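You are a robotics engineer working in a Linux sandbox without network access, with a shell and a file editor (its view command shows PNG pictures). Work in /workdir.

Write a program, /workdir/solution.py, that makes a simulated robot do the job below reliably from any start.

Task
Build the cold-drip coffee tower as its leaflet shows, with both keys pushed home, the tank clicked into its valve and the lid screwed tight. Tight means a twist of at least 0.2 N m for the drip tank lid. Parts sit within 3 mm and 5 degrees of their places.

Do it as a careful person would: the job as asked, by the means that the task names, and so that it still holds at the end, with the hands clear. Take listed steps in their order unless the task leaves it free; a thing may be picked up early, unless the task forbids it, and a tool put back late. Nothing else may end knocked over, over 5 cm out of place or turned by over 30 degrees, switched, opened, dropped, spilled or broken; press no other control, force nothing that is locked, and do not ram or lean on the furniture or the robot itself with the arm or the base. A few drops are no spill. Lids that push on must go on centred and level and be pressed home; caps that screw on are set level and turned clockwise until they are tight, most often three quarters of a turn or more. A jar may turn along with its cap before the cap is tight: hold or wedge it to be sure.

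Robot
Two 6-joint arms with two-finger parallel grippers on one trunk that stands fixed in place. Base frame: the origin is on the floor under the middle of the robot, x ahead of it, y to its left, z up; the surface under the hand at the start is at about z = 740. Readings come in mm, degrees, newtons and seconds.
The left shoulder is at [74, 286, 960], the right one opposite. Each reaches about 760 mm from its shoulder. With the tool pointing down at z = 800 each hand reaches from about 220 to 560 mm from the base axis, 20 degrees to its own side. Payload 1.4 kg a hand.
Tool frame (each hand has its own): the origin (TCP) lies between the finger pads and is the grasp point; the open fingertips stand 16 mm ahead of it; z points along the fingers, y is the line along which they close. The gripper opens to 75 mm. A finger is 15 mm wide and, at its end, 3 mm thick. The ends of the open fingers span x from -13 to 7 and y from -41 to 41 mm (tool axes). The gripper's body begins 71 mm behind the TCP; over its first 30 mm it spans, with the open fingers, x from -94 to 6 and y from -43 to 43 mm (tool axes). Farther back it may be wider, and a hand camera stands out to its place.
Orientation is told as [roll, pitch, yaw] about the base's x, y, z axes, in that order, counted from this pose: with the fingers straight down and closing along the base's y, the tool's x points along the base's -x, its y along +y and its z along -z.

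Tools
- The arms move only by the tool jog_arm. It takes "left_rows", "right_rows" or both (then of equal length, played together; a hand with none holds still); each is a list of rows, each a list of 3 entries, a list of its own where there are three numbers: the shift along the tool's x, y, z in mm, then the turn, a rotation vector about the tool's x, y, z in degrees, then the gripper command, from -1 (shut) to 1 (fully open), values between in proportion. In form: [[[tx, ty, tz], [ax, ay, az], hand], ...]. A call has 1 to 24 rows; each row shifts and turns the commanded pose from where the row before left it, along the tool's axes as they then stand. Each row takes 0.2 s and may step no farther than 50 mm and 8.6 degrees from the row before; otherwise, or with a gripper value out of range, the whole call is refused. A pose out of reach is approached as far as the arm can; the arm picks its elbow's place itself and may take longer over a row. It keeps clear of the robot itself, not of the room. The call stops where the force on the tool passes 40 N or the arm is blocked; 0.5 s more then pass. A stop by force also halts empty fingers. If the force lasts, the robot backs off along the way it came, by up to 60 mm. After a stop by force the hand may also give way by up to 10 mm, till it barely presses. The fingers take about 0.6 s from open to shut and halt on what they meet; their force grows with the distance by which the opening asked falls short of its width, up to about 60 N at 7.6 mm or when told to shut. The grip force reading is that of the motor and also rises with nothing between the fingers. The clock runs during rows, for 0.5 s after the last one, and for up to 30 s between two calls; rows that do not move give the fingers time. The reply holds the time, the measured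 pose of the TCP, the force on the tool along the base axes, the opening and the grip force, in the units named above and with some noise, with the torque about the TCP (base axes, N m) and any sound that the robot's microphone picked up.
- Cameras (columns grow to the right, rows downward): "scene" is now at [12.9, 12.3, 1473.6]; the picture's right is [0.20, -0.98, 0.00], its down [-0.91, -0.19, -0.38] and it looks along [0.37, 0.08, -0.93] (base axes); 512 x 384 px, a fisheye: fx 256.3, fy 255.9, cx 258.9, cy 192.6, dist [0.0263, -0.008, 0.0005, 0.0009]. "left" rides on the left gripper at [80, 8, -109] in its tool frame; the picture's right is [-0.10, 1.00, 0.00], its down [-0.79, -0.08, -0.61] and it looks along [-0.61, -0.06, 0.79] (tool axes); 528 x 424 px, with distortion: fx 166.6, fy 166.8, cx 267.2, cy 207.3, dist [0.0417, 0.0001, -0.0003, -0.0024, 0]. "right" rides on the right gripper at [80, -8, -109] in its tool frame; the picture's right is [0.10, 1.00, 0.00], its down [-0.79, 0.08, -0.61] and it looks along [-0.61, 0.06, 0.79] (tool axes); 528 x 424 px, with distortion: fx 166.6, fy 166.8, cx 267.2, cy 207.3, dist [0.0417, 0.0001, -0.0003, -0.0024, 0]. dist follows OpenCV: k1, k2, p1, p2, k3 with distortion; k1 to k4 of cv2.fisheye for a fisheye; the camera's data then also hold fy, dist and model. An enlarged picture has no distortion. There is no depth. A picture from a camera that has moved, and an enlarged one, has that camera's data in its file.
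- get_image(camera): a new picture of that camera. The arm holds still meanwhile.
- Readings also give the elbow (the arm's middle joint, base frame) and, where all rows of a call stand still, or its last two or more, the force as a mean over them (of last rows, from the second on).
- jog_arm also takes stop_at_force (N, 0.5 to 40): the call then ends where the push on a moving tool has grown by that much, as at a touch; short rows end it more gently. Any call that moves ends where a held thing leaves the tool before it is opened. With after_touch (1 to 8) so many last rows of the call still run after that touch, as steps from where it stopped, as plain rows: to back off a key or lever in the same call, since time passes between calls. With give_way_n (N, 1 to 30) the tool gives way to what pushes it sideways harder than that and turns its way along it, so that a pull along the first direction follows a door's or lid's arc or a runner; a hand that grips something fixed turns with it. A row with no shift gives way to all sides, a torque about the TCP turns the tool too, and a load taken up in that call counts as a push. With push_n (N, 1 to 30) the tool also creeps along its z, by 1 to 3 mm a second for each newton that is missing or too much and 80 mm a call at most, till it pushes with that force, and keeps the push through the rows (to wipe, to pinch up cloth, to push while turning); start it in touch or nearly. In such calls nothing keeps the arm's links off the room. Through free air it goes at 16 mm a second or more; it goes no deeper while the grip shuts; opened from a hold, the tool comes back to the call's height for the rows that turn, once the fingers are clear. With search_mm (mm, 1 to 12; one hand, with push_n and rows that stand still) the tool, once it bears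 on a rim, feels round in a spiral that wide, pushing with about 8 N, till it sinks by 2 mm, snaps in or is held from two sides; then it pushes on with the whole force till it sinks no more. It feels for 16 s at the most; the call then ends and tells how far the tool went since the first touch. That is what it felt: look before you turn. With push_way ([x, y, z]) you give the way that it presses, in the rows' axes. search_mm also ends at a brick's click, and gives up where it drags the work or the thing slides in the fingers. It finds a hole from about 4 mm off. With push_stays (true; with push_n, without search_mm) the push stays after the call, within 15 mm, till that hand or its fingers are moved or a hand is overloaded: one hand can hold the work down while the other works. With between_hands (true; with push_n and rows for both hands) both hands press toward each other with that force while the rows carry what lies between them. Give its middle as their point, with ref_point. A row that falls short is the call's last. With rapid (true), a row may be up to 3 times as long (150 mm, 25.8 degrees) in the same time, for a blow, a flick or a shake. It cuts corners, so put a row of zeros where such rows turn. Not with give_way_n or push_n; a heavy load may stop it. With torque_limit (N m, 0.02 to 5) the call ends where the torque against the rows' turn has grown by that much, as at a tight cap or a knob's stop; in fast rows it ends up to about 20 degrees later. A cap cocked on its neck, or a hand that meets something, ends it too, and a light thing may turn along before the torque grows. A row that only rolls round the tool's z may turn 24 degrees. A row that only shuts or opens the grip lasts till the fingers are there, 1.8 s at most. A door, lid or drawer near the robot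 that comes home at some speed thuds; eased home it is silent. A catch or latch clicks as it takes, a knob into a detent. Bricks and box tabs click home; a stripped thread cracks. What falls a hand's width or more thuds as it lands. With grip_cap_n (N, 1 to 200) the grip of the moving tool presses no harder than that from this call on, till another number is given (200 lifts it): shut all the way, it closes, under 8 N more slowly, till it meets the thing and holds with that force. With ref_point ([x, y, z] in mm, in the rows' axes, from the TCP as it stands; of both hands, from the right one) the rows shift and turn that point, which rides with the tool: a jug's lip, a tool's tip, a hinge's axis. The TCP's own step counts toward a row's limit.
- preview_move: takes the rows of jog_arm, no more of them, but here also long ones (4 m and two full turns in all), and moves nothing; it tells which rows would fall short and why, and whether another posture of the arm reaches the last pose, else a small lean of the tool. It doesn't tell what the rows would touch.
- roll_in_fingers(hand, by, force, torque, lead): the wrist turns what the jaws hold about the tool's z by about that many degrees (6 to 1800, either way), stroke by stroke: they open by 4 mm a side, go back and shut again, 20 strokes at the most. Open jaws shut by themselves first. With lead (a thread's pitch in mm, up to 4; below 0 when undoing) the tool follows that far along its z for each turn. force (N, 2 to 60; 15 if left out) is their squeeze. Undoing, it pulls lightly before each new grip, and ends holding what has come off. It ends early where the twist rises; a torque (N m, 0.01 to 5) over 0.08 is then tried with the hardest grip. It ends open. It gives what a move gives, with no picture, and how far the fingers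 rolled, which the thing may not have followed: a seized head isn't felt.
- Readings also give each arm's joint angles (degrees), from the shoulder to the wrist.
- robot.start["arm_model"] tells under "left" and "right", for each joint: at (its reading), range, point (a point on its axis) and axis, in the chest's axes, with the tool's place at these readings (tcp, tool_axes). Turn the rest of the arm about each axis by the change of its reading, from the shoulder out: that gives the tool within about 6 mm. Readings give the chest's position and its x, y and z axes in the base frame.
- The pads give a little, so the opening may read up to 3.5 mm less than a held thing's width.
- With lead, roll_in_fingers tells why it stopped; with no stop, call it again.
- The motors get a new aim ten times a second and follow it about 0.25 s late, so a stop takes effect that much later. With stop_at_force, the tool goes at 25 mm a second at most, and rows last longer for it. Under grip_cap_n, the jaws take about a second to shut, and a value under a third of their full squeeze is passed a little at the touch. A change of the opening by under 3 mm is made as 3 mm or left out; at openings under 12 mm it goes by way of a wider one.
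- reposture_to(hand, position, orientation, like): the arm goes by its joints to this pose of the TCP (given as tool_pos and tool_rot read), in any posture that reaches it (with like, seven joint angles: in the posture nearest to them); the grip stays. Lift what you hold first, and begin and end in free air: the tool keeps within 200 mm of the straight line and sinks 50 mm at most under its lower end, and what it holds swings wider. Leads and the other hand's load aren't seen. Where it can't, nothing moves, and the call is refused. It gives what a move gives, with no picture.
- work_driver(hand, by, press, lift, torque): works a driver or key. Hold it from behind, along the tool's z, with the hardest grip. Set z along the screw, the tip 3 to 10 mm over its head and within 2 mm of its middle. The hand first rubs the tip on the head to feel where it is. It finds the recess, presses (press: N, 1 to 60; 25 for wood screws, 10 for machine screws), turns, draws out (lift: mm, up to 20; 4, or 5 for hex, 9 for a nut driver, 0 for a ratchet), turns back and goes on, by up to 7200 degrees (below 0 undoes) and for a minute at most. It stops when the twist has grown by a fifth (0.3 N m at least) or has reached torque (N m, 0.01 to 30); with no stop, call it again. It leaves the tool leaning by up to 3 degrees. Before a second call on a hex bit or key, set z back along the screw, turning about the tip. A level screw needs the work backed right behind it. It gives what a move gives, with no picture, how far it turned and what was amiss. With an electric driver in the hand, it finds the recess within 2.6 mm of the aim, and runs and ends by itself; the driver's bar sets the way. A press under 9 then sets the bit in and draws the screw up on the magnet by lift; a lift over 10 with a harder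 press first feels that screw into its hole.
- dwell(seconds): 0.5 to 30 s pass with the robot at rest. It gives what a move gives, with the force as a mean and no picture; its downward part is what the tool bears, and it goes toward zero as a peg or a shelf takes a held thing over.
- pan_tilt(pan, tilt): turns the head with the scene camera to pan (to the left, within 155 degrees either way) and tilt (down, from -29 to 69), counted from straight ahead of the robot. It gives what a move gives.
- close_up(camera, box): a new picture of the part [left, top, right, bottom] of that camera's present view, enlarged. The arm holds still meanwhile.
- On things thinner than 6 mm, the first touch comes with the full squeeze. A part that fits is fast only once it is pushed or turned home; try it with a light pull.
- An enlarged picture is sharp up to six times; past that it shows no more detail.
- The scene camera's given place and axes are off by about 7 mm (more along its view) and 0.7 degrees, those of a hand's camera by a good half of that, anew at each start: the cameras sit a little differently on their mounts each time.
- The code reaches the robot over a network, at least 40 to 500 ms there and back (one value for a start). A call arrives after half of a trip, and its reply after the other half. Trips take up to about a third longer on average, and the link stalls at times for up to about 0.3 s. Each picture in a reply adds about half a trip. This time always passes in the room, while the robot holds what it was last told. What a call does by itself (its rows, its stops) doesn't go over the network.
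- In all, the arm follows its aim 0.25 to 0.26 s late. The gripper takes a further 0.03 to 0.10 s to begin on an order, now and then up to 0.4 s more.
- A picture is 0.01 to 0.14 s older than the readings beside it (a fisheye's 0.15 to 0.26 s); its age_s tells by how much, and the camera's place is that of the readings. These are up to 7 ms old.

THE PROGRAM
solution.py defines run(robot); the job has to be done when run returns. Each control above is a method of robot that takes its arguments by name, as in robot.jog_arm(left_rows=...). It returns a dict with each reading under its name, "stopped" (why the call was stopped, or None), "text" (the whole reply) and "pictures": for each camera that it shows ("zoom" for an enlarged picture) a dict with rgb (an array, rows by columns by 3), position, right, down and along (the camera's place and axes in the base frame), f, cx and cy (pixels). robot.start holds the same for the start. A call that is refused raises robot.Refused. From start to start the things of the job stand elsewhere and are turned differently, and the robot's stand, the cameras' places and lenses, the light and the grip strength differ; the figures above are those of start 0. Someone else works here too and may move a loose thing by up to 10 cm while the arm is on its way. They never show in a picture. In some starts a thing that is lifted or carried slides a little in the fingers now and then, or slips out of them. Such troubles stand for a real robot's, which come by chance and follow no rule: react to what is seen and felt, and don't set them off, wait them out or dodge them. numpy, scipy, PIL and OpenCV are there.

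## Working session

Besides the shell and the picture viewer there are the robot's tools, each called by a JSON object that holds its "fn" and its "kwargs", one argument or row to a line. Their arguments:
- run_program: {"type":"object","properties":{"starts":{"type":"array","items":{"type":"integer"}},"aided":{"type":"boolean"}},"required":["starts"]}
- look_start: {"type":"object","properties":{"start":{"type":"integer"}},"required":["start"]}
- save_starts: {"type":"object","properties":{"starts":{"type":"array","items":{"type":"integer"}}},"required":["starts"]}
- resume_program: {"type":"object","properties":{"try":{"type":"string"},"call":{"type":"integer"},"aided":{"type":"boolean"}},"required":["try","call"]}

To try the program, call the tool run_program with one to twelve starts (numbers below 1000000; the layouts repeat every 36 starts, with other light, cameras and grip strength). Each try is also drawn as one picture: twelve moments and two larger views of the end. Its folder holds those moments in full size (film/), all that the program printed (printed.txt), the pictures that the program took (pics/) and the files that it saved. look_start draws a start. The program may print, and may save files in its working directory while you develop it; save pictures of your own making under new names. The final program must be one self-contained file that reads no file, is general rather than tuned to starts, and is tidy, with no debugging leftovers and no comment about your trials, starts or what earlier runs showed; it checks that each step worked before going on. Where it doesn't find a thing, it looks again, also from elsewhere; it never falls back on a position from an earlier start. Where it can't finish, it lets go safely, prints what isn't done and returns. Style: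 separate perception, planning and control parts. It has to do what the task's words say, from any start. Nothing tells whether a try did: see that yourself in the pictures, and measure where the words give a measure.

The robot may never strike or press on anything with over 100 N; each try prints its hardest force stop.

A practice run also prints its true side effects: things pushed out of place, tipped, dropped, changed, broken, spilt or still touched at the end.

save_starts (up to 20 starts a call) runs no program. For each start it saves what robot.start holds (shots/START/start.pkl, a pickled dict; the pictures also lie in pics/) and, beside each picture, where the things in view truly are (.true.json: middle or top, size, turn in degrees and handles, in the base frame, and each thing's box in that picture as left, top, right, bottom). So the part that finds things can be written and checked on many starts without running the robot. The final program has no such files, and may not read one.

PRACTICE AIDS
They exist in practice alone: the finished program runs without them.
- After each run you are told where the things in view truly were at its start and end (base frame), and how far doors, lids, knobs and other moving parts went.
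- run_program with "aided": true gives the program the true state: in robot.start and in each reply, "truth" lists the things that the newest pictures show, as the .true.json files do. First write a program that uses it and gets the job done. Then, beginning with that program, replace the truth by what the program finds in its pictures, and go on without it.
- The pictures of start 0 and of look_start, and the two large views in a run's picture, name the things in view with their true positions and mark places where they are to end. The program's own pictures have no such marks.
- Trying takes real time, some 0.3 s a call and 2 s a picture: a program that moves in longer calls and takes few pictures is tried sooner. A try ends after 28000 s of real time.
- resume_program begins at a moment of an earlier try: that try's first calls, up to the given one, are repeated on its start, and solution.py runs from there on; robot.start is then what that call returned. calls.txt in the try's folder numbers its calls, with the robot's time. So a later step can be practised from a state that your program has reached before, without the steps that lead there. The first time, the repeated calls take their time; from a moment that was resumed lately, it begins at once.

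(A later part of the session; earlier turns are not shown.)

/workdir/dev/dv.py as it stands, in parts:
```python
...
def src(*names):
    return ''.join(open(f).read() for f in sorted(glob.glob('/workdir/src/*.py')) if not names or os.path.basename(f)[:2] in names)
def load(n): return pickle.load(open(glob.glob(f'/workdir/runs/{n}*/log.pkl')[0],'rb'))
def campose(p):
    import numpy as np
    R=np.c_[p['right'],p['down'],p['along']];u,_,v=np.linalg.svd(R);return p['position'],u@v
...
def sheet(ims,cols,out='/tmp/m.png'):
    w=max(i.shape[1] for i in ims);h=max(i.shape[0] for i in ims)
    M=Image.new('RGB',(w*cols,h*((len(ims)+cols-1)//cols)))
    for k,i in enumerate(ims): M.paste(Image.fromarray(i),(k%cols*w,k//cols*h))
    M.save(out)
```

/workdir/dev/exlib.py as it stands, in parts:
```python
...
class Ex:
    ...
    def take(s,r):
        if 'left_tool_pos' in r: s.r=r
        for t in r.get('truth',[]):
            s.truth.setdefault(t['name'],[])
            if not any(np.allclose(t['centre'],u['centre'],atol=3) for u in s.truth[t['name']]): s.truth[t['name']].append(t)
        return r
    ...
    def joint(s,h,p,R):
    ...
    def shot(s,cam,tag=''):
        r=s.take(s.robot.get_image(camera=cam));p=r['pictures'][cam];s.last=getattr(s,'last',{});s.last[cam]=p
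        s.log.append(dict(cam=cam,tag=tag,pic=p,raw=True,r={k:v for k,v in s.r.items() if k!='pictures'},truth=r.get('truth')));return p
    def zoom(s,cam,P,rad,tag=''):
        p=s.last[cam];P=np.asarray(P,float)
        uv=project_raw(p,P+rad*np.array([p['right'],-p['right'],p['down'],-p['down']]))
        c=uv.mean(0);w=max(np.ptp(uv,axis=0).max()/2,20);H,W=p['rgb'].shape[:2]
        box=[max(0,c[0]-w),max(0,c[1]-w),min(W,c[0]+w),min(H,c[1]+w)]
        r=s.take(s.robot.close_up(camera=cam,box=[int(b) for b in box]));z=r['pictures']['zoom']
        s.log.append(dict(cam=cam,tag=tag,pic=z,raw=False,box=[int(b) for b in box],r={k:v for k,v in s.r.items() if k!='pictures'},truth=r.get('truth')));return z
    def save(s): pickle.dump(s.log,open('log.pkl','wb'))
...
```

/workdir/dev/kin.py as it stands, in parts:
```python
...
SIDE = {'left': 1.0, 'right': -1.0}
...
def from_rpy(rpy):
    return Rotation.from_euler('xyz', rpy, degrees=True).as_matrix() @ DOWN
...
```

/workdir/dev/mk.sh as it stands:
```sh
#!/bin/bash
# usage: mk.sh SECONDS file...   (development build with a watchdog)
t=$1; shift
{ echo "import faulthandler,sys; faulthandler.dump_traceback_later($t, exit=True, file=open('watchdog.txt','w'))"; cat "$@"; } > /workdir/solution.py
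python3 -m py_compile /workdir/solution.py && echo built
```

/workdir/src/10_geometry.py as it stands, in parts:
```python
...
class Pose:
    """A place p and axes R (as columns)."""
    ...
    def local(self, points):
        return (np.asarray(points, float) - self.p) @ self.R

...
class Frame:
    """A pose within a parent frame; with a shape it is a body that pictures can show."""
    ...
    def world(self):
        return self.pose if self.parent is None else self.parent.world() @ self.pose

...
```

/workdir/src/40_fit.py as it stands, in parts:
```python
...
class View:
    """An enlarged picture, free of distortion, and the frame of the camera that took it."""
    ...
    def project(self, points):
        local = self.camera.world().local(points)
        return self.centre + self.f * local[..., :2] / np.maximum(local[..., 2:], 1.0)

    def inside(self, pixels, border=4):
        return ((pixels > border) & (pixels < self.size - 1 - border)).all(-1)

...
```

```bash
cd /workdir && cat > dev/ex7.py <<'EOF'
def run(robot):
    e=Ex(robot)
    park={'left':([170,560,980],from_rpy([0,0,60])),'right':([170,-560,980],from_rpy([0,0,-60]))}
    for h in SIDE: e.joint(h,*park[h])
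    e.take(robot.pan_tilt(pan=0,tilt=60)); e.shot('scene')
    for x in (310,630):
        for y in (460,160,-140,-460): e.zoom('scene',[x,y,740],185,'survey')
    e.save()
EOF
dev/mk.sh 200 dev/kin.py dev/exlib.py dev/ex7.py
```

```text
built
```

{"fn": "run_program", "kwargs": {
  "starts": [1,2,3,5,8,11,13,16],
  "aided": true
}}

```text
start 1: the program ran to its end; ended at 11 s after 12 calls; force stops 0; side effects: none; picture: runs/014_start1/film.png
truly, at the start (base frame, mm): coffee tower base middle [383.0, 145.0, 752.0], turned 83.0 degrees; stepped upright middle [431.0, 324.0, 754.0], turned -86.0 degrees; tusk key middle [249.0, 312.0, 751.0], turned -136.0 degrees; stepped upright middle [425.0, 412.0, 754.0], turned -86.0 degrees; tusk key middle [283.0, 195.0, 751.0], turned -87.0 degrees; wide shelf middle [405.0, 502.0, 753.0], turned 4.0 degrees; narrow shelf middle [600.0, 56.0, 745.0], turned -87.0 degrees; coffee carafe middle [493.0, -109.0, 776.0], turned -85.0 degrees; carafe funnel middle [361.0, -54.0, 749.0], turned -95.0 degrees; grounds chamber middle [577.0, -151.0, 785.0], turned -82.0 degrees; mesh filter middle [421.0, -337.0, 777.0], turned 52.0 degrees; drip spreader middle [263.0, 21.0, 748.0], turned -101.0 degrees; drip valve middle [503.0, -363.0, 762.0], turned -35.0 degrees; drip tank middle [342.0, -185.0, 769.0], turned 78.0 degrees; drip tank lid middle [513.0, 8.0, 747.0], turned 31.0 degrees; biscuit railing middle [285.0, -470.0, 764.0], turned -90.0 degrees
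truly, at the end (base frame, mm): coffee tower base middle [383.0, 145.0, 752.0], turned 83.0 degrees; stepped upright middle [431.0, 324.0, 754.0], turned -86.0 degrees; tusk key middle [249.0, 312.0, 751.0], turned -136.0 degrees; stepped upright middle [425.0, 412.0, 754.0], turned -86.0 degrees; tusk key middle [283.0, 195.0, 751.0], turned -87.0 degrees; wide shelf middle [405.0, 502.0, 753.0], turned 4.0 degrees; narrow shelf middle [600.0, 56.0, 745.0], turned -87.0 degrees; coffee carafe middle [493.0, -109.0, 776.0], turned -85.0 degrees; carafe funnel middle [361.0, -54.0, 749.0], turned -95.0 degrees; grounds chamber middle [577.0, -151.0, 785.0], turned -82.0 degrees; mesh filter middle [421.0, -337.0, 777.0], turned 52.0 degrees; drip spreader middle [263.0, 21.0, 748.0], turned -101.0 degrees; drip valve middle [503.0, -363.0, 762.0], turned -35.0 degrees; drip tank middle [342.0, -185.0, 769.0], turned 78.0 degrees; drip tank lid middle [513.0, 8.0, 747.0], turned 31.0 degrees; biscuit railing middle [285.0, -570.0, 764.0], turned -90.0 degrees

start 2: the program ran to its end; ended at 14 s after 12 calls; force stops 0; side effects: none; picture: runs/014_start2/film.png
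truly, at the start (base frame, mm): coffee tower base middle [380.0, -25.0, 752.0], turned -90.0 degrees; stepped upright middle [424.0, 151.0, 754.0], turned -99.0 degrees; tusk key middle [192.0, -31.0, 751.0], turned -92.0 degrees; stepped upright middle [438.0, 238.0, 754.0], turned -99.0 degrees; tusk key middle [428.0, -174.0, 751.0], turned -46.0 degrees; wide shelf middle [438.0, 331.0, 753.0], turned -9.0 degrees; narrow shelf middle [576.0, 19.0, 745.0], turned 7.0 degrees; coffee carafe middle [263.0, -220.0, 776.0], turned 128.0 degrees; carafe funnel middle [247.0, -112.0, 749.0], turned -148.0 degrees; grounds chamber middle [610.0, -193.0, 780.0], turned -63.0 degrees; mesh filter middle [362.0, -252.0, 777.0], turned 46.0 degrees; drip spreader middle [400.0, -508.0, 748.0], turned -87.0 degrees; drip valve middle [499.0, -181.0, 762.0], turned -16.0 degrees; drip tank middle [387.0, -361.0, 769.0], turned -128.0 degrees; drip tank lid middle [262.0, -321.0, 747.0], turned 50.0 degrees; batten rest middle [422.0, 246.0, 744.0], turned -99.0 degrees
truly, at the end (base frame, mm): coffee tower base middle [380.0, -25.0, 752.0], turned -90.0 degrees; stepped upright middle [424.0, 151.0, 754.0], turned -99.0 degrees; tusk key middle [192.0, -31.0, 751.0], turned -92.0 degrees; stepped upright middle [438.0, 238.0, 754.0], turned -99.0 degrees; tusk key middle [428.0, -174.0, 751.0], turned -46.0 degrees; wide shelf middle [438.0, 331.0, 753.0], turned -9.0 degrees; narrow shelf middle [576.0, 19.0, 745.0], turned 7.0 degrees; coffee carafe middle [263.0, -220.0, 776.0], turned 128.0 degrees; carafe funnel middle [247.0, -112.0, 749.0], turned -148.0 degrees; grounds chamber middle [610.0, -193.0, 780.0], turned -63.0 degrees; mesh filter middle [362.0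, -252.0, 777.0], turned 46.0 degrees; drip spreader middle [400.0, -508.0, 748.0], turned -87.0 degrees; drip valve middle [499.0, -181.0, 762.0], turned -16.0 degrees; drip tank middle [387.0, -361.0, 769.0], turned -128.0 degrees; drip tank lid middle [262.0, -321.0, 747.0], turned 50.0 degrees; biscuit railing middle [235.0, -620.0, 764.0], turned -90.0 degrees

start 3: the program ran to its end; ended at 12 s after 12 calls; force stops 0; side effects: none; picture: runs/014_start3/film.png
truly, at the start (base frame, mm): coffee tower base middle [509.0, 34.0, 752.0], turned -109.0 degrees; stepped upright middle [523.0, 229.0, 754.0], turned -90.0 degrees; tusk key middle [352.0, 53.0, 751.0], turned 92.0 degrees; stepped upright middle [523.0, 317.0, 754.0], turned -90.0 degrees; tusk key middle [312.0, -175.0, 751.0], turned -46.0 degrees; wide shelf middle [509.0, 409.0, 753.0], turned 0.0 degrees; narrow shelf middle [521.0, -138.0, 745.0], turned 6.0 degrees; coffee carafe middle [720.0, 25.0, 776.0], turned 106.0 degrees; carafe funnel middle [304.0, -63.0, 749.0], turned -117.0 degrees; grounds chamber middle [645.0, -220.0, 780.0], turned 86.0 degrees; mesh filter middle [483.0, -218.0, 777.0], turned -153.0 degrees; drip spreader middle [402.0, -231.0, 748.0], turned -107.0 degrees; drip valve middle [631.0, -337.0, 762.0], turned -12.0 degrees; drip tank middle [465.0, -415.0, 769.0], turned 59.0 degrees; drip tank lid middle [320.0, -348.0, 747.0], turned 113.0 degrees; draining block middle [590.0, -305.0, 749.0], turned -90.0 degrees
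truly, at the end (base frame, mm): coffee tower base middle [509.0, 34.0, 752.0], turned -109.0 degrees; stepped upright middle [523.0, 229.0, 754.0], turned -90.0 degrees; tusk key middle [352.0, 53.0, 751.0], turned 92.0 degrees; stepped upright middle [523.0, 317.0, 754.0], turned -90.0 degrees; tusk key middle [312.0, -175.0, 751.0], turned -46.0 degrees; wide shelf middle [509.0, 409.0, 753.0], turned 0.0 degrees; narrow shelf middle [521.0, -138.0, 745.0], turned 6.0 degrees; coffee carafe middle [720.0, 25.0, 776.0], turned 106.0 degrees; carafe funnel middle [304.0, -63.0, 749.0], turned -117.0 degrees; grounds chamber middle [645.0, -220.0, 780.0], turned 86.0 degrees; mesh filter middle [483.0, -218.0, 777.0], turned -153.0 degrees; drip spreader middle [402.0, -231.0, 748.0], turned -107.0 degrees; drip valve middle [631.0, -337.0, 762.0], turned -12.0 degrees; drip tank middle [465.0, -415.0, 769.0], turned 59.0 degrees; drip tank lid middle [320.0, -348.0, 747.0], turned 113.0 degrees; biscuit railing middle [335.0, -570.0, 764.0], turned -90.0 degrees

start 5: the program ran to its end; ended at 9 s after 12 calls; force stops 0; side effects: none; picture: runs/014_start5/film.png
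truly, at the start (base frame, mm): coffee tower base middle [430.0, -17.0, 752.0], turned 4.0 degrees; stepped upright middle [395.0, 123.0, 754.0], turned -95.0 degrees; tusk key middle [378.0, -296.0, 751.0], turned 99.0 degrees; stepped upright middle [403.0, 211.0, 754.0], turned -95.0 degrees; tusk key middle [283.0, -48.0, 751.0], turned 172.0 degrees; wide shelf middle [398.0, 304.0, 753.0], turned -5.0 degrees; narrow shelf middle [667.0, -25.0, 745.0], turned -129.0 degrees; coffee carafe middle [276.0, -177.0, 776.0], turned -120.0 degrees; carafe funnel middle [531.0, -180.0, 749.0], turned -91.0 degrees; grounds chamber middle [466.0, -545.0, 780.0], turned 137.0 degrees; mesh filter middle [417.0, -363.0, 777.0], turned 98.0 degrees; drip spreader middle [342.0, -393.0, 748.0], turned -95.0 degrees; drip valve middle [335.0, -539.0, 762.0], turned -139.0 degrees; drip tank middle [410.0, -176.0, 769.0], turned -167.0 degrees; drip tank lid middle [460.0, -272.0, 747.0], turned 179.0 degrees; draining block middle [540.0, -405.0, 749.0], turned -90.0 degrees
truly, at the end (base frame, mm): coffee tower base middle [430.0, -17.0, 752.0], turned 4.0 degrees; stepped upright middle [395.0, 123.0, 754.0], turned -95.0 degrees; tusk key middle [378.0, -296.0, 751.0], turned 99.0 degrees; stepped upright middle [403.0, 211.0, 754.0], turned -95.0 degrees; tusk key middle [283.0, -48.0, 751.0], turned 172.0 degrees; wide shelf middle [398.0, 304.0, 753.0], turned -5.0 degrees; narrow shelf middle [667.0, -25.0, 745.0], turned -129.0 degrees; coffee carafe middle [276.0, -177.0, 776.0], turned -120.0 degrees; carafe funnel middle [531.0, -180.0, 749.0], turned -91.0 degrees; grounds chamber middle [466.0, -545.0, 780.0], turned 137.0 degrees; mesh filter middle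 [417.0, -363.0, 777.0], turned 98.0 degrees; drip spreader middle [342.0, -393.0, 748.0], turned -95.0 degrees; drip valve middle [335.0, -539.0, 762.0], turned -139.0 degrees; drip tank middle [410.0, -176.0, 769.0], turned -167.0 degrees; drip tank lid middle [460.0, -272.0, 747.0], turned 179.0 degrees; biscuit railing middle [285.0, -670.0, 764.0], turned -90.0 degrees

start 8: the program ran to its end; ended at 8 s after 12 calls; force stops 0; side effects: none; picture: runs/014_start8/film.png
truly, at the start (base frame, mm): coffee tower base middle [463.0, 155.0, 752.0], turned -86.0 degrees; stepped upright middle [433.0, 318.0, 754.0], turned -88.0 degrees; tusk key middle [325.0, 119.0, 751.0], turned -70.0 degrees; stepped upright middle [429.0, 406.0, 754.0], turned -88.0 degrees; tusk key middle [361.0, 15.0, 751.0], turned -96.0 degrees; wide shelf middle [411.0, 497.0, 753.0], turned 2.0 degrees; narrow shelf middle [725.0, 125.0, 745.0], turned -139.0 degrees; coffee carafe middle [601.0, -30.0, 776.0], turned 176.0 degrees; carafe funnel middle [342.0, -81.0, 749.0], turned 149.0 degrees; grounds chamber middle [586.0, 75.0, 780.0], turned -32.0 degrees; mesh filter middle [327.0, -160.0, 777.0], turned 155.0 degrees; drip spreader middle [459.0, -36.0, 748.0], turned -13.0 degrees; drip valve middle [519.0, -133.0, 762.0], turned 128.0 degrees; drip tank middle [482.0, -333.0, 769.0], turned -111.0 degrees; drip tank lid middle [436.0, -221.0, 747.0], turned -2.0 degrees; biscuit railing middle [335.0, -470.0, 764.0], turned -90.0 degrees
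truly, at the end (base frame, mm): coffee tower base middle [463.0, 155.0, 752.0], turned -86.0 degrees; stepped upright middle [433.0, 318.0, 754.0], turned -88.0 degrees; tusk key middle [325.0, 119.0, 751.0], turned -70.0 degrees; stepped upright middle [429.0, 406.0, 754.0], turned -88.0 degrees; tusk key middle [361.0, 15.0, 751.0], turned -96.0 degrees; wide shelf middle [411.0, 497.0, 753.0], turned 2.0 degrees; narrow shelf middle [725.0, 125.0, 745.0], turned -139.0 degrees; coffee carafe middle [601.0, -30.0, 776.0], turned 176.0 degrees; carafe funnel middle [342.0, -81.0, 749.0], turned 149.0 degrees; grounds chamber middle [586.0, 75.0, 780.0], turned -32.0 degrees; mesh filter middle [327.0, -160.0, 777.0], turned 155.0 degrees; drip spreader middle [459.0, -36.0, 748.0], turned -13.0 degrees; drip valve middle [519.0, -133.0, 762.0], turned 128.0 degrees; drip tank middle [482.0, -333.0, 769.0], turned -111.0 degrees; drip tank lid middle [436.0, -221.0, 747.0], turned -2.0 degrees; biscuit railing middle [335.0, -570.0, 764.0], turned -90.0 degrees

start 11: the program ran to its end; ended at 10 s after 12 calls; force stops 0; side effects: none; picture: runs/014_start11/film.png
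truly, at the start (base frame, mm): coffee tower base middle [434.0, 28.0, 752.0], turned -7.0 degrees; stepped upright middle [454.0, 160.0, 754.0], turned -92.0 degrees; tusk key middle [410.0, -102.0, 751.0], turned 176.0 degrees; stepped upright middle [457.0, 248.0, 754.0], turned -92.0 degrees; tusk key middle [348.0, -173.0, 751.0], turned -147.0 degrees; wide shelf middle [445.0, 340.0, 753.0], turned -2.0 degrees; narrow shelf middle [617.0, -55.0, 745.0], turned -70.0 degrees; coffee carafe middle [660.0, -215.0, 776.0], turned -162.0 degrees; carafe funnel middle [511.0, -215.0, 749.0], turned -89.0 degrees; grounds chamber middle [491.0, -95.0, 780.0], turned -180.0 degrees; mesh filter middle [476.0, -301.0, 777.0], turned 5.0 degrees; drip spreader middle [376.0, -356.0, 748.0], turned -77.0 degrees; drip valve middle [686.0, -312.0, 762.0], turned -138.0 degrees; drip tank middle [509.0, -476.0, 770.0], turned 128.0 degrees; drip tank lid middle [390.0, -257.0, 747.0], turned 135.0 degrees; biscuit railing middle [335.0, -620.0, 764.0], turned -90.0 degrees
truly, at the end (base frame, mm): coffee tower base middle [434.0, 28.0, 752.0], turned -7.0 degrees; stepped upright middle [454.0, 160.0, 754.0], turned -92.0 degrees; tusk key middle [410.0, -102.0, 751.0], turned 176.0 degrees; stepped upright middle [457.0, 248.0, 754.0], turned -92.0 degrees; tusk key middle [348.0, -173.0, 751.0], turned -147.0 degrees; wide shelf middle [445.0, 340.0, 753.0], turned -2.0 degrees; narrow shelf middle [617.0, -55.0, 745.0], turned -70.0 degrees; coffee carafe middle [660.0, -215.0, 776.0], turned -162.0 degrees; carafe funnel middle [511.0, -215.0, 749.0], turned -89.0 degrees; grounds chamber middle [491.0, -95.0, 780.0], turned -180.0 degrees; mesh filter middle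 [476.0, -301.0, 777.0], turned 5.0 degrees; drip spreader middle [376.0, -356.0, 748.0], turned -77.0 degrees; drip valve middle [686.0, -312.0, 762.0], turned -138.0 degrees; drip tank middle [509.0, -476.0, 770.0], turned 128.0 degrees; drip tank lid middle [390.0, -257.0, 747.0], turned 135.0 degrees; biscuit railing middle [335.0, -620.0, 764.0], turned -90.0 degrees

start 13: the program ran to its end; ended at 11 s after 12 calls; force stops 0; side effects: none; picture: runs/014_start13/film.png
truly, at the start (base frame, mm): coffee tower base middle [530.0, 75.0, 752.0], turned -90.0 degrees; stepped upright middle [567.0, 277.0, 754.0], turned -80.0 degrees; tusk key middle [365.0, 28.0, 751.0], turned -166.0 degrees; stepped upright middle [551.0, 363.0, 754.0], turned -80.0 degrees; tusk key middle [542.0, 200.0, 751.0], turned -174.0 degrees; wide shelf middle [521.0, 451.0, 753.0], turned 10.0 degrees; narrow shelf middle [632.0, 81.0, 745.0], turned 92.0 degrees; coffee carafe middle [634.0, -93.0, 776.0], turned -100.0 degrees; carafe funnel middle [481.0, -80.0, 749.0], turned -100.0 degrees; grounds chamber middle [711.0, -362.0, 780.0], turned 102.0 degrees; mesh filter middle [508.0, -269.0, 777.0], turned 95.0 degrees; drip spreader middle [394.0, -152.0, 748.0], turned 9.0 degrees; drip valve middle [713.0, -145.0, 762.0], turned 136.0 degrees; drip tank middle [500.0, -226.0, 769.0], turned 86.0 degrees; drip tank lid middle [513.0, -362.0, 747.0], turned 147.0 degrees; biscuit railing middle [385.0, -520.0, 764.0], turned -90.0 degrees
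truly, at the end (base frame, mm): coffee tower base middle [530.0, 75.0, 752.0], turned -90.0 degrees; stepped upright middle [567.0, 277.0, 754.0], turned -80.0 degrees; tusk key middle [365.0, 28.0, 751.0], turned -166.0 degrees; stepped upright middle [551.0, 363.0, 754.0], turned -80.0 degrees; tusk key middle [542.0, 200.0, 751.0], turned -174.0 degrees; wide shelf middle [521.0, 451.0, 753.0], turned 10.0 degrees; narrow shelf middle [632.0, 81.0, 745.0], turned 92.0 degrees; coffee carafe middle [634.0, -93.0, 776.0], turned -100.0 degrees; carafe funnel middle [481.0, -80.0, 749.0], turned -100.0 degrees; grounds chamber middle [711.0, -362.0, 780.0], turned 102.0 degrees; mesh filter middle [508.0, -269.0, 777.0], turned 95.0 degrees; drip spreader middle [394.0, -152.0, 748.0], turned 9.0 degrees; drip valve middle [713.0, -145.0, 762.0], turned 136.0 degrees; drip tank middle [500.0, -226.0, 769.0], turned 86.0 degrees; drip tank lid middle [513.0, -362.0, 747.0], turned 147.0 degrees; biscuit railing middle [385.0, -520.0, 764.0], turned -90.0 degrees

start 16: the program ran to its end; ended at 8 s after 12 calls; force stops 0; side effects: none; picture: runs/014_start16/film.png
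truly, at the start (base frame, mm): coffee tower base middle [470.0, 139.0, 752.0], turned -96.0 degrees; stepped upright middle [475.0, 323.0, 754.0], turned -91.0 degrees; tusk key middle [299.0, 83.0, 751.0], turned -5.0 degrees; stepped upright middle [476.0, 411.0, 754.0], turned -91.0 degrees; tusk key middle [299.0, 140.0, 751.0], turned 95.0 degrees; wide shelf middle [464.0, 503.0, 753.0], turned -1.0 degrees; narrow shelf middle [591.0, 165.0, 745.0], turned -90.0 degrees; coffee carafe middle [677.0, 48.0, 776.0], turned -58.0 degrees; carafe funnel middle [369.0, -18.0, 749.0], turned -35.0 degrees; grounds chamber middle [515.0, -185.0, 780.0], turned -112.0 degrees; mesh filter middle [681.0, -164.0, 777.0], turned 73.0 degrees; drip spreader middle [541.0, -36.0, 748.0], turned 135.0 degrees; drip valve middle [415.0, -136.0, 762.0], turned 58.0 degrees; drip tank middle [685.0, -336.0, 769.0], turned 112.0 degrees; drip tank lid middle [460.0, -282.0, 747.0], turned 75.0 degrees; biscuit railing middle [335.0, -470.0, 764.0], turned -90.0 degrees
truly, at the end (base frame, mm): coffee tower base middle [470.0, 139.0, 752.0], turned -96.0 degrees; stepped upright middle [475.0, 323.0, 754.0], turned -91.0 degrees; tusk key middle [299.0, 83.0, 751.0], turned -5.0 degrees; stepped upright middle [476.0, 411.0, 754.0], turned -91.0 degrees; tusk key middle [299.0, 140.0, 751.0], turned 95.0 degrees; wide shelf middle [464.0, 503.0, 753.0], turned -1.0 degrees; narrow shelf middle [591.0, 165.0, 745.0], turned -90.0 degrees; coffee carafe middle [677.0, 48.0, 776.0], turned -58.0 degrees; carafe funnel middle [369.0, -18.0, 749.0], turned -35.0 degrees; grounds chamber middle [515.0, -185.0, 780.0], turned -112.0 degrees; mesh filter middle [681.0, -164.0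, 777.0], turned 73.0 degrees; drip spreader middle [541.0, -36.0, 748.0], turned 135.0 degrees; drip valve middle [415.0, -136.0, 762.0], turned 58.0 degrees; drip tank middle [685.0, -336.0, 769.0], turned 112.0 degrees; drip tank lid middle [460.0, -282.0, 747.0], turned 75.0 degrees; biscuit railing middle [335.0, -570.0, 764.0], turned -90.0 degrees
```

```bash
cd /workdir && cat > /tmp/a.py <<'EOF'
import sys;sys.path.insert(0,'/workdir/dev')
from dv import *
exec(src('00','10','20','30','40'))
ims=[]
for st in (1,2,3,5,8,11,13,16):
    L=pickle.load(open(f'/workdir/runs/014_start{st}/log.pkl','rb'))
    s=2.0;ys,xs=np.meshgrid(np.arange(640,-700,-s),np.arange(860,120,-s));P=np.dstack([xs,ys,np.full_like(xs,740)])
    out=np.zeros(xs.shape+(3,),np.uint8)
    for l in L:
        if l['raw']: continue
        v=View(l['pic'],Frame(Pose(*campose(l['pic']))));uv=np.float32(v.project(P));m=v.inside(uv,1)
        out[m]=cv2.remap(v.rgb,uv[...,0],uv[...,1],cv2.INTER_LINEAR)[m]
    print(st,[(l['box'],round(l['pic']['f'])) for l in L if not l['raw']][::3],L[1]['pic']['position'],L[0]['pic']['along'],L[1]['pic']['along'])
    ims.append(cv2.resize(out,None,fx=.8,fy=.8,interpolation=cv2.INTER_AREA))
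sheet(ims,3)
EOF
timeout 100 python3 /tmp/a.py
```

```text
1 [([72, 175, 179, 282], 850), ([338, 175, 444, 281], 865), ([247, 104, 343, 201], 1259)] [ 2.4800e+01 -1.0000e-01  1.4825e+03] [ 5.012e-01 -6.000e-04 -8.653e-01] [ 5.012e-01 -6.000e-04 -8.653e-01]
2 [([72, 175, 179, 282], 850), ([338, 175, 445, 282], 853), ([247, 104, 343, 201], 1259)] [2.4900e+01 1.0000e-01 1.4826e+03] [ 5.013e-01  1.000e-04 -8.653e-01] [ 5.013e-01  1.000e-04 -8.653e-01]
3 [([72, 175, 179, 281], 852), ([338, 174, 444, 281], 866), ([247, 104, 343, 200], 1272)] [ 2.4700e+01 -1.0000e-01  1.4825e+03] [ 4.994e-01 -5.000e-04 -8.664e-01] [ 4.994e-01 -5.000e-04 -8.664e-01]
5 [([73, 175, 179, 282], 860), ([338, 176, 445, 282], 853), ([247, 105, 344, 201], 1262)] [2.4900e+01 2.0000e-01 1.4827e+03] [ 0.5022  0.0012 -0.8647] [ 0.5022  0.0012 -0.8647]
8 [([72, 175, 179, 282], 850), ([338, 175, 444, 281], 865), ([247, 104, 343, 201], 1259)] [ 2.4900e+01 -1.0000e-01  1.4826e+03] [ 5.014e-01 -4.000e-04 -8.652e-01] [ 5.014e-01 -4.000e-04 -8.652e-01]
11 [([73, 174, 179, 281], 862), ([338, 175, 445, 281], 854), ([247, 104, 344, 200], 1261)] [2.4700e+01 2.0000e-01 1.4825e+03] [ 0.4999  0.0013 -0.8661] [ 0.4999  0.0013 -0.8661]
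13 [([72, 175, 179, 282], 850), ([338, 175, 444, 281], 865), ([246, 104, 343, 201], 1259)] [ 2.4800e+01 -1.0000e-01  1.4825e+03] [ 5.008e-01 -8.000e-04 -8.656e-01] [ 5.008e-01 -8.000e-04 -8.656e-01]
16 [([72, 175, 179, 282], 850), ([338, 175, 444, 281], 865), ([246, 104, 343, 201], 1259)] [ 2.4800e+01 -1.0000e-01  1.4826e+03] [ 5.010e-01 -6.000e-04 -8.654e-01] [ 5.010e-01 -6.000e-04 -8.654e-01]
```

View /tmp/m.png

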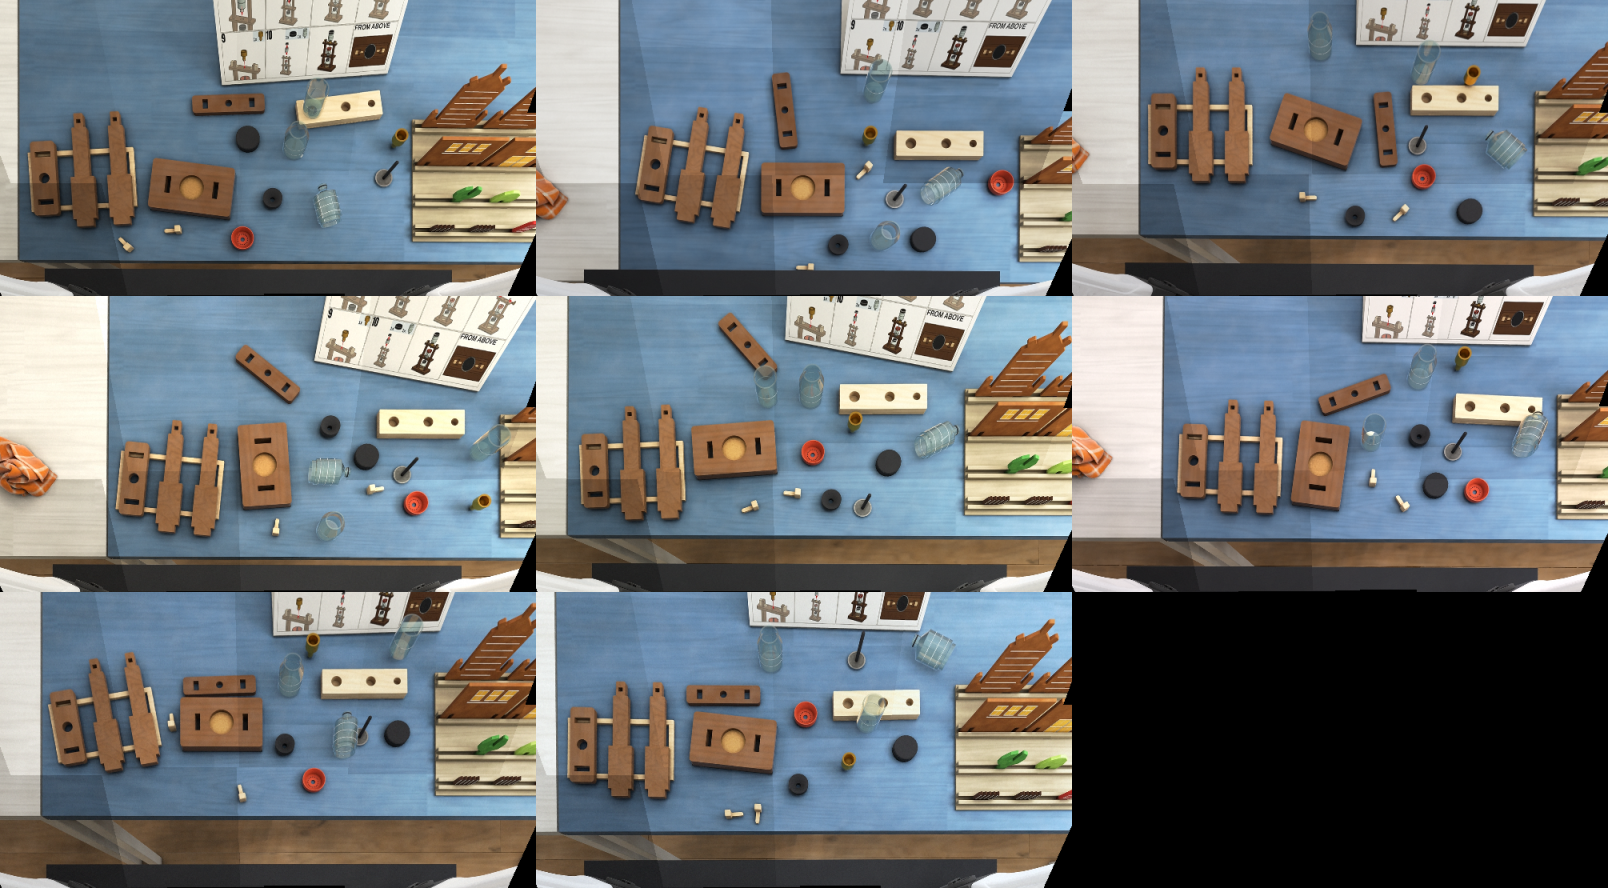

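```bash
cd /workdir && cat > src/45_find.py <<'EOF'


# =============================================================================
# Perception: finding things on the table
# =============================================================================

TABLE_COLOUR = np.array([80.0, 130.0, 175.0])


class TableMap(View):
    """Pictures from one viewpoint, redrawn as by a camera there that looks straight down."""

    SCALE = 0.9
    FAR, NEAR, LEFT, RIGHT = 880.0, 130.0, 660.0, -680.0

    def __init__(self, views):
        self.eye = views[0].camera.world().p
        ys, xs = np.meshgrid(np.arange(self.LEFT, self.RIGHT, -self.SCALE), np.arange(self.FAR, self.NEAR, -self.SCALE))
        self.spots = np.dstack([xs, ys, np.full_like(xs, TABLE)])
        total, weight = np.zeros(self.spots.shape, np.float32), np.zeros(xs.shape, np.float32)
        for view in views:
            at = np.float32(view.project(self.spots))
            share = np.clip(np.minimum(at, view.size - 1 - at).min(2) / 20, 0, 1).astype(np.float32) * view.f ** 2
            share *= view.camera.world().local(self.spots)[..., 2] > 25
            tile = np.float32(cv2.remap(view.rgb, at[..., 0], at[..., 1], cv2.INTER_LINEAR)) + 1
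            both = (share > 0) & (weight > 0)
            if both.sum() > 500:
                tile *= np.median(total[both] / weight[both, None] / tile[both], axis=0)
            total += tile * share[..., None]
            weight += share
        self.covered = weight > 0
        rgb = total / np.maximum(weight, 1e-6)[..., None]
        blue = (rgb[..., 2] > 1.3 * rgb[..., 0]) & (rgb[..., 2] > 70)
        if blue.sum() > 500:
            rgb *= TABLE_COLOUR / np.median(rgb[blue], axis=0)
        picture = {'rgb': np.uint8(rgb.clip(0, 255)), 'f': (self.eye[2] - TABLE) / self.SCALE,
                   'cx': (self.LEFT - self.eye[1]) / self.SCALE, 'cy': (self.FAR - self.eye[0]) / self.SCALE}
        super().__init__(picture, Frame(Pose(self.eye, np.c_[-Y, -X, -Z])))
EOF
cat > dev/truth.py <<'EOF'
import re,json,glob,pickle
NAMES={'coffee tower base':'base','coffee carafe':'carafe','carafe funnel':'funnel','stepped upright':'upright','wide shelf':'wide shelf','grounds chamber':'chamber','mesh filter':'filter','drip spreader':'spreader','narrow shelf':'narrow shelf','tusk key':'key','drip valve':'valve','drip tank':'tank','drip tank lid':'lid'}
def truth_of(L):
    T=[]
    for l in L:
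        for t in l.get('truth') or []:
            if t['name'] in NAMES and not any(u['name']==t['name'] and abs(u['centre'][0]-t['centre'][0])+abs(u['centre'][1]-t['centre'][1])<5 for u in T): T.append(t)
    return T
def surveys():
    for f in sorted(glob.glob('/workdir/runs/01[04]_start*/log.pkl')):
        L=pickle.load(open(f,'rb'));yield int(re.findall(r'start(\d+)',f)[0]),[l for l in L if l['tag']=='survey'],truth_of(L[:9])
EOF
cat > /tmp/a.py <<'EOF'
import sys;sys.path.insert(0,'/workdir/dev')
from dv import *
from truth import *
exec(src('00','10','20','30','40','45'))
np.set_printoptions(precision=2,suppress=True,linewidth=200)
C={};ims=[]
for st,L,T in surveys():
    t=time.time();m=TableMap([View(l['pic'],Frame(Pose(*campose(l['pic'])))) for l in L]);t=time.time()-t
    if st in(2,13): ims.append(m.rgb)
print(t,T[0],m.grain)
sheet(ims[:1],1)
for p,n in (((1300,300),'?'),): pass
pickle.dump(ims,open('/tmp/ims.pkl','wb'))
EOF
timeout 100 python3 /tmp/a.py
```

```text
1.1849193572998047 {'name': 'coffee tower base', 'centre': [463.0, 155.0, 752.0], 'size': [200.0, 120.0, 24.0], 'yaw': -86.0, 'tilt': 0, 'foot_top_z': [740.0, 764.0]} 2.248976945877075
```

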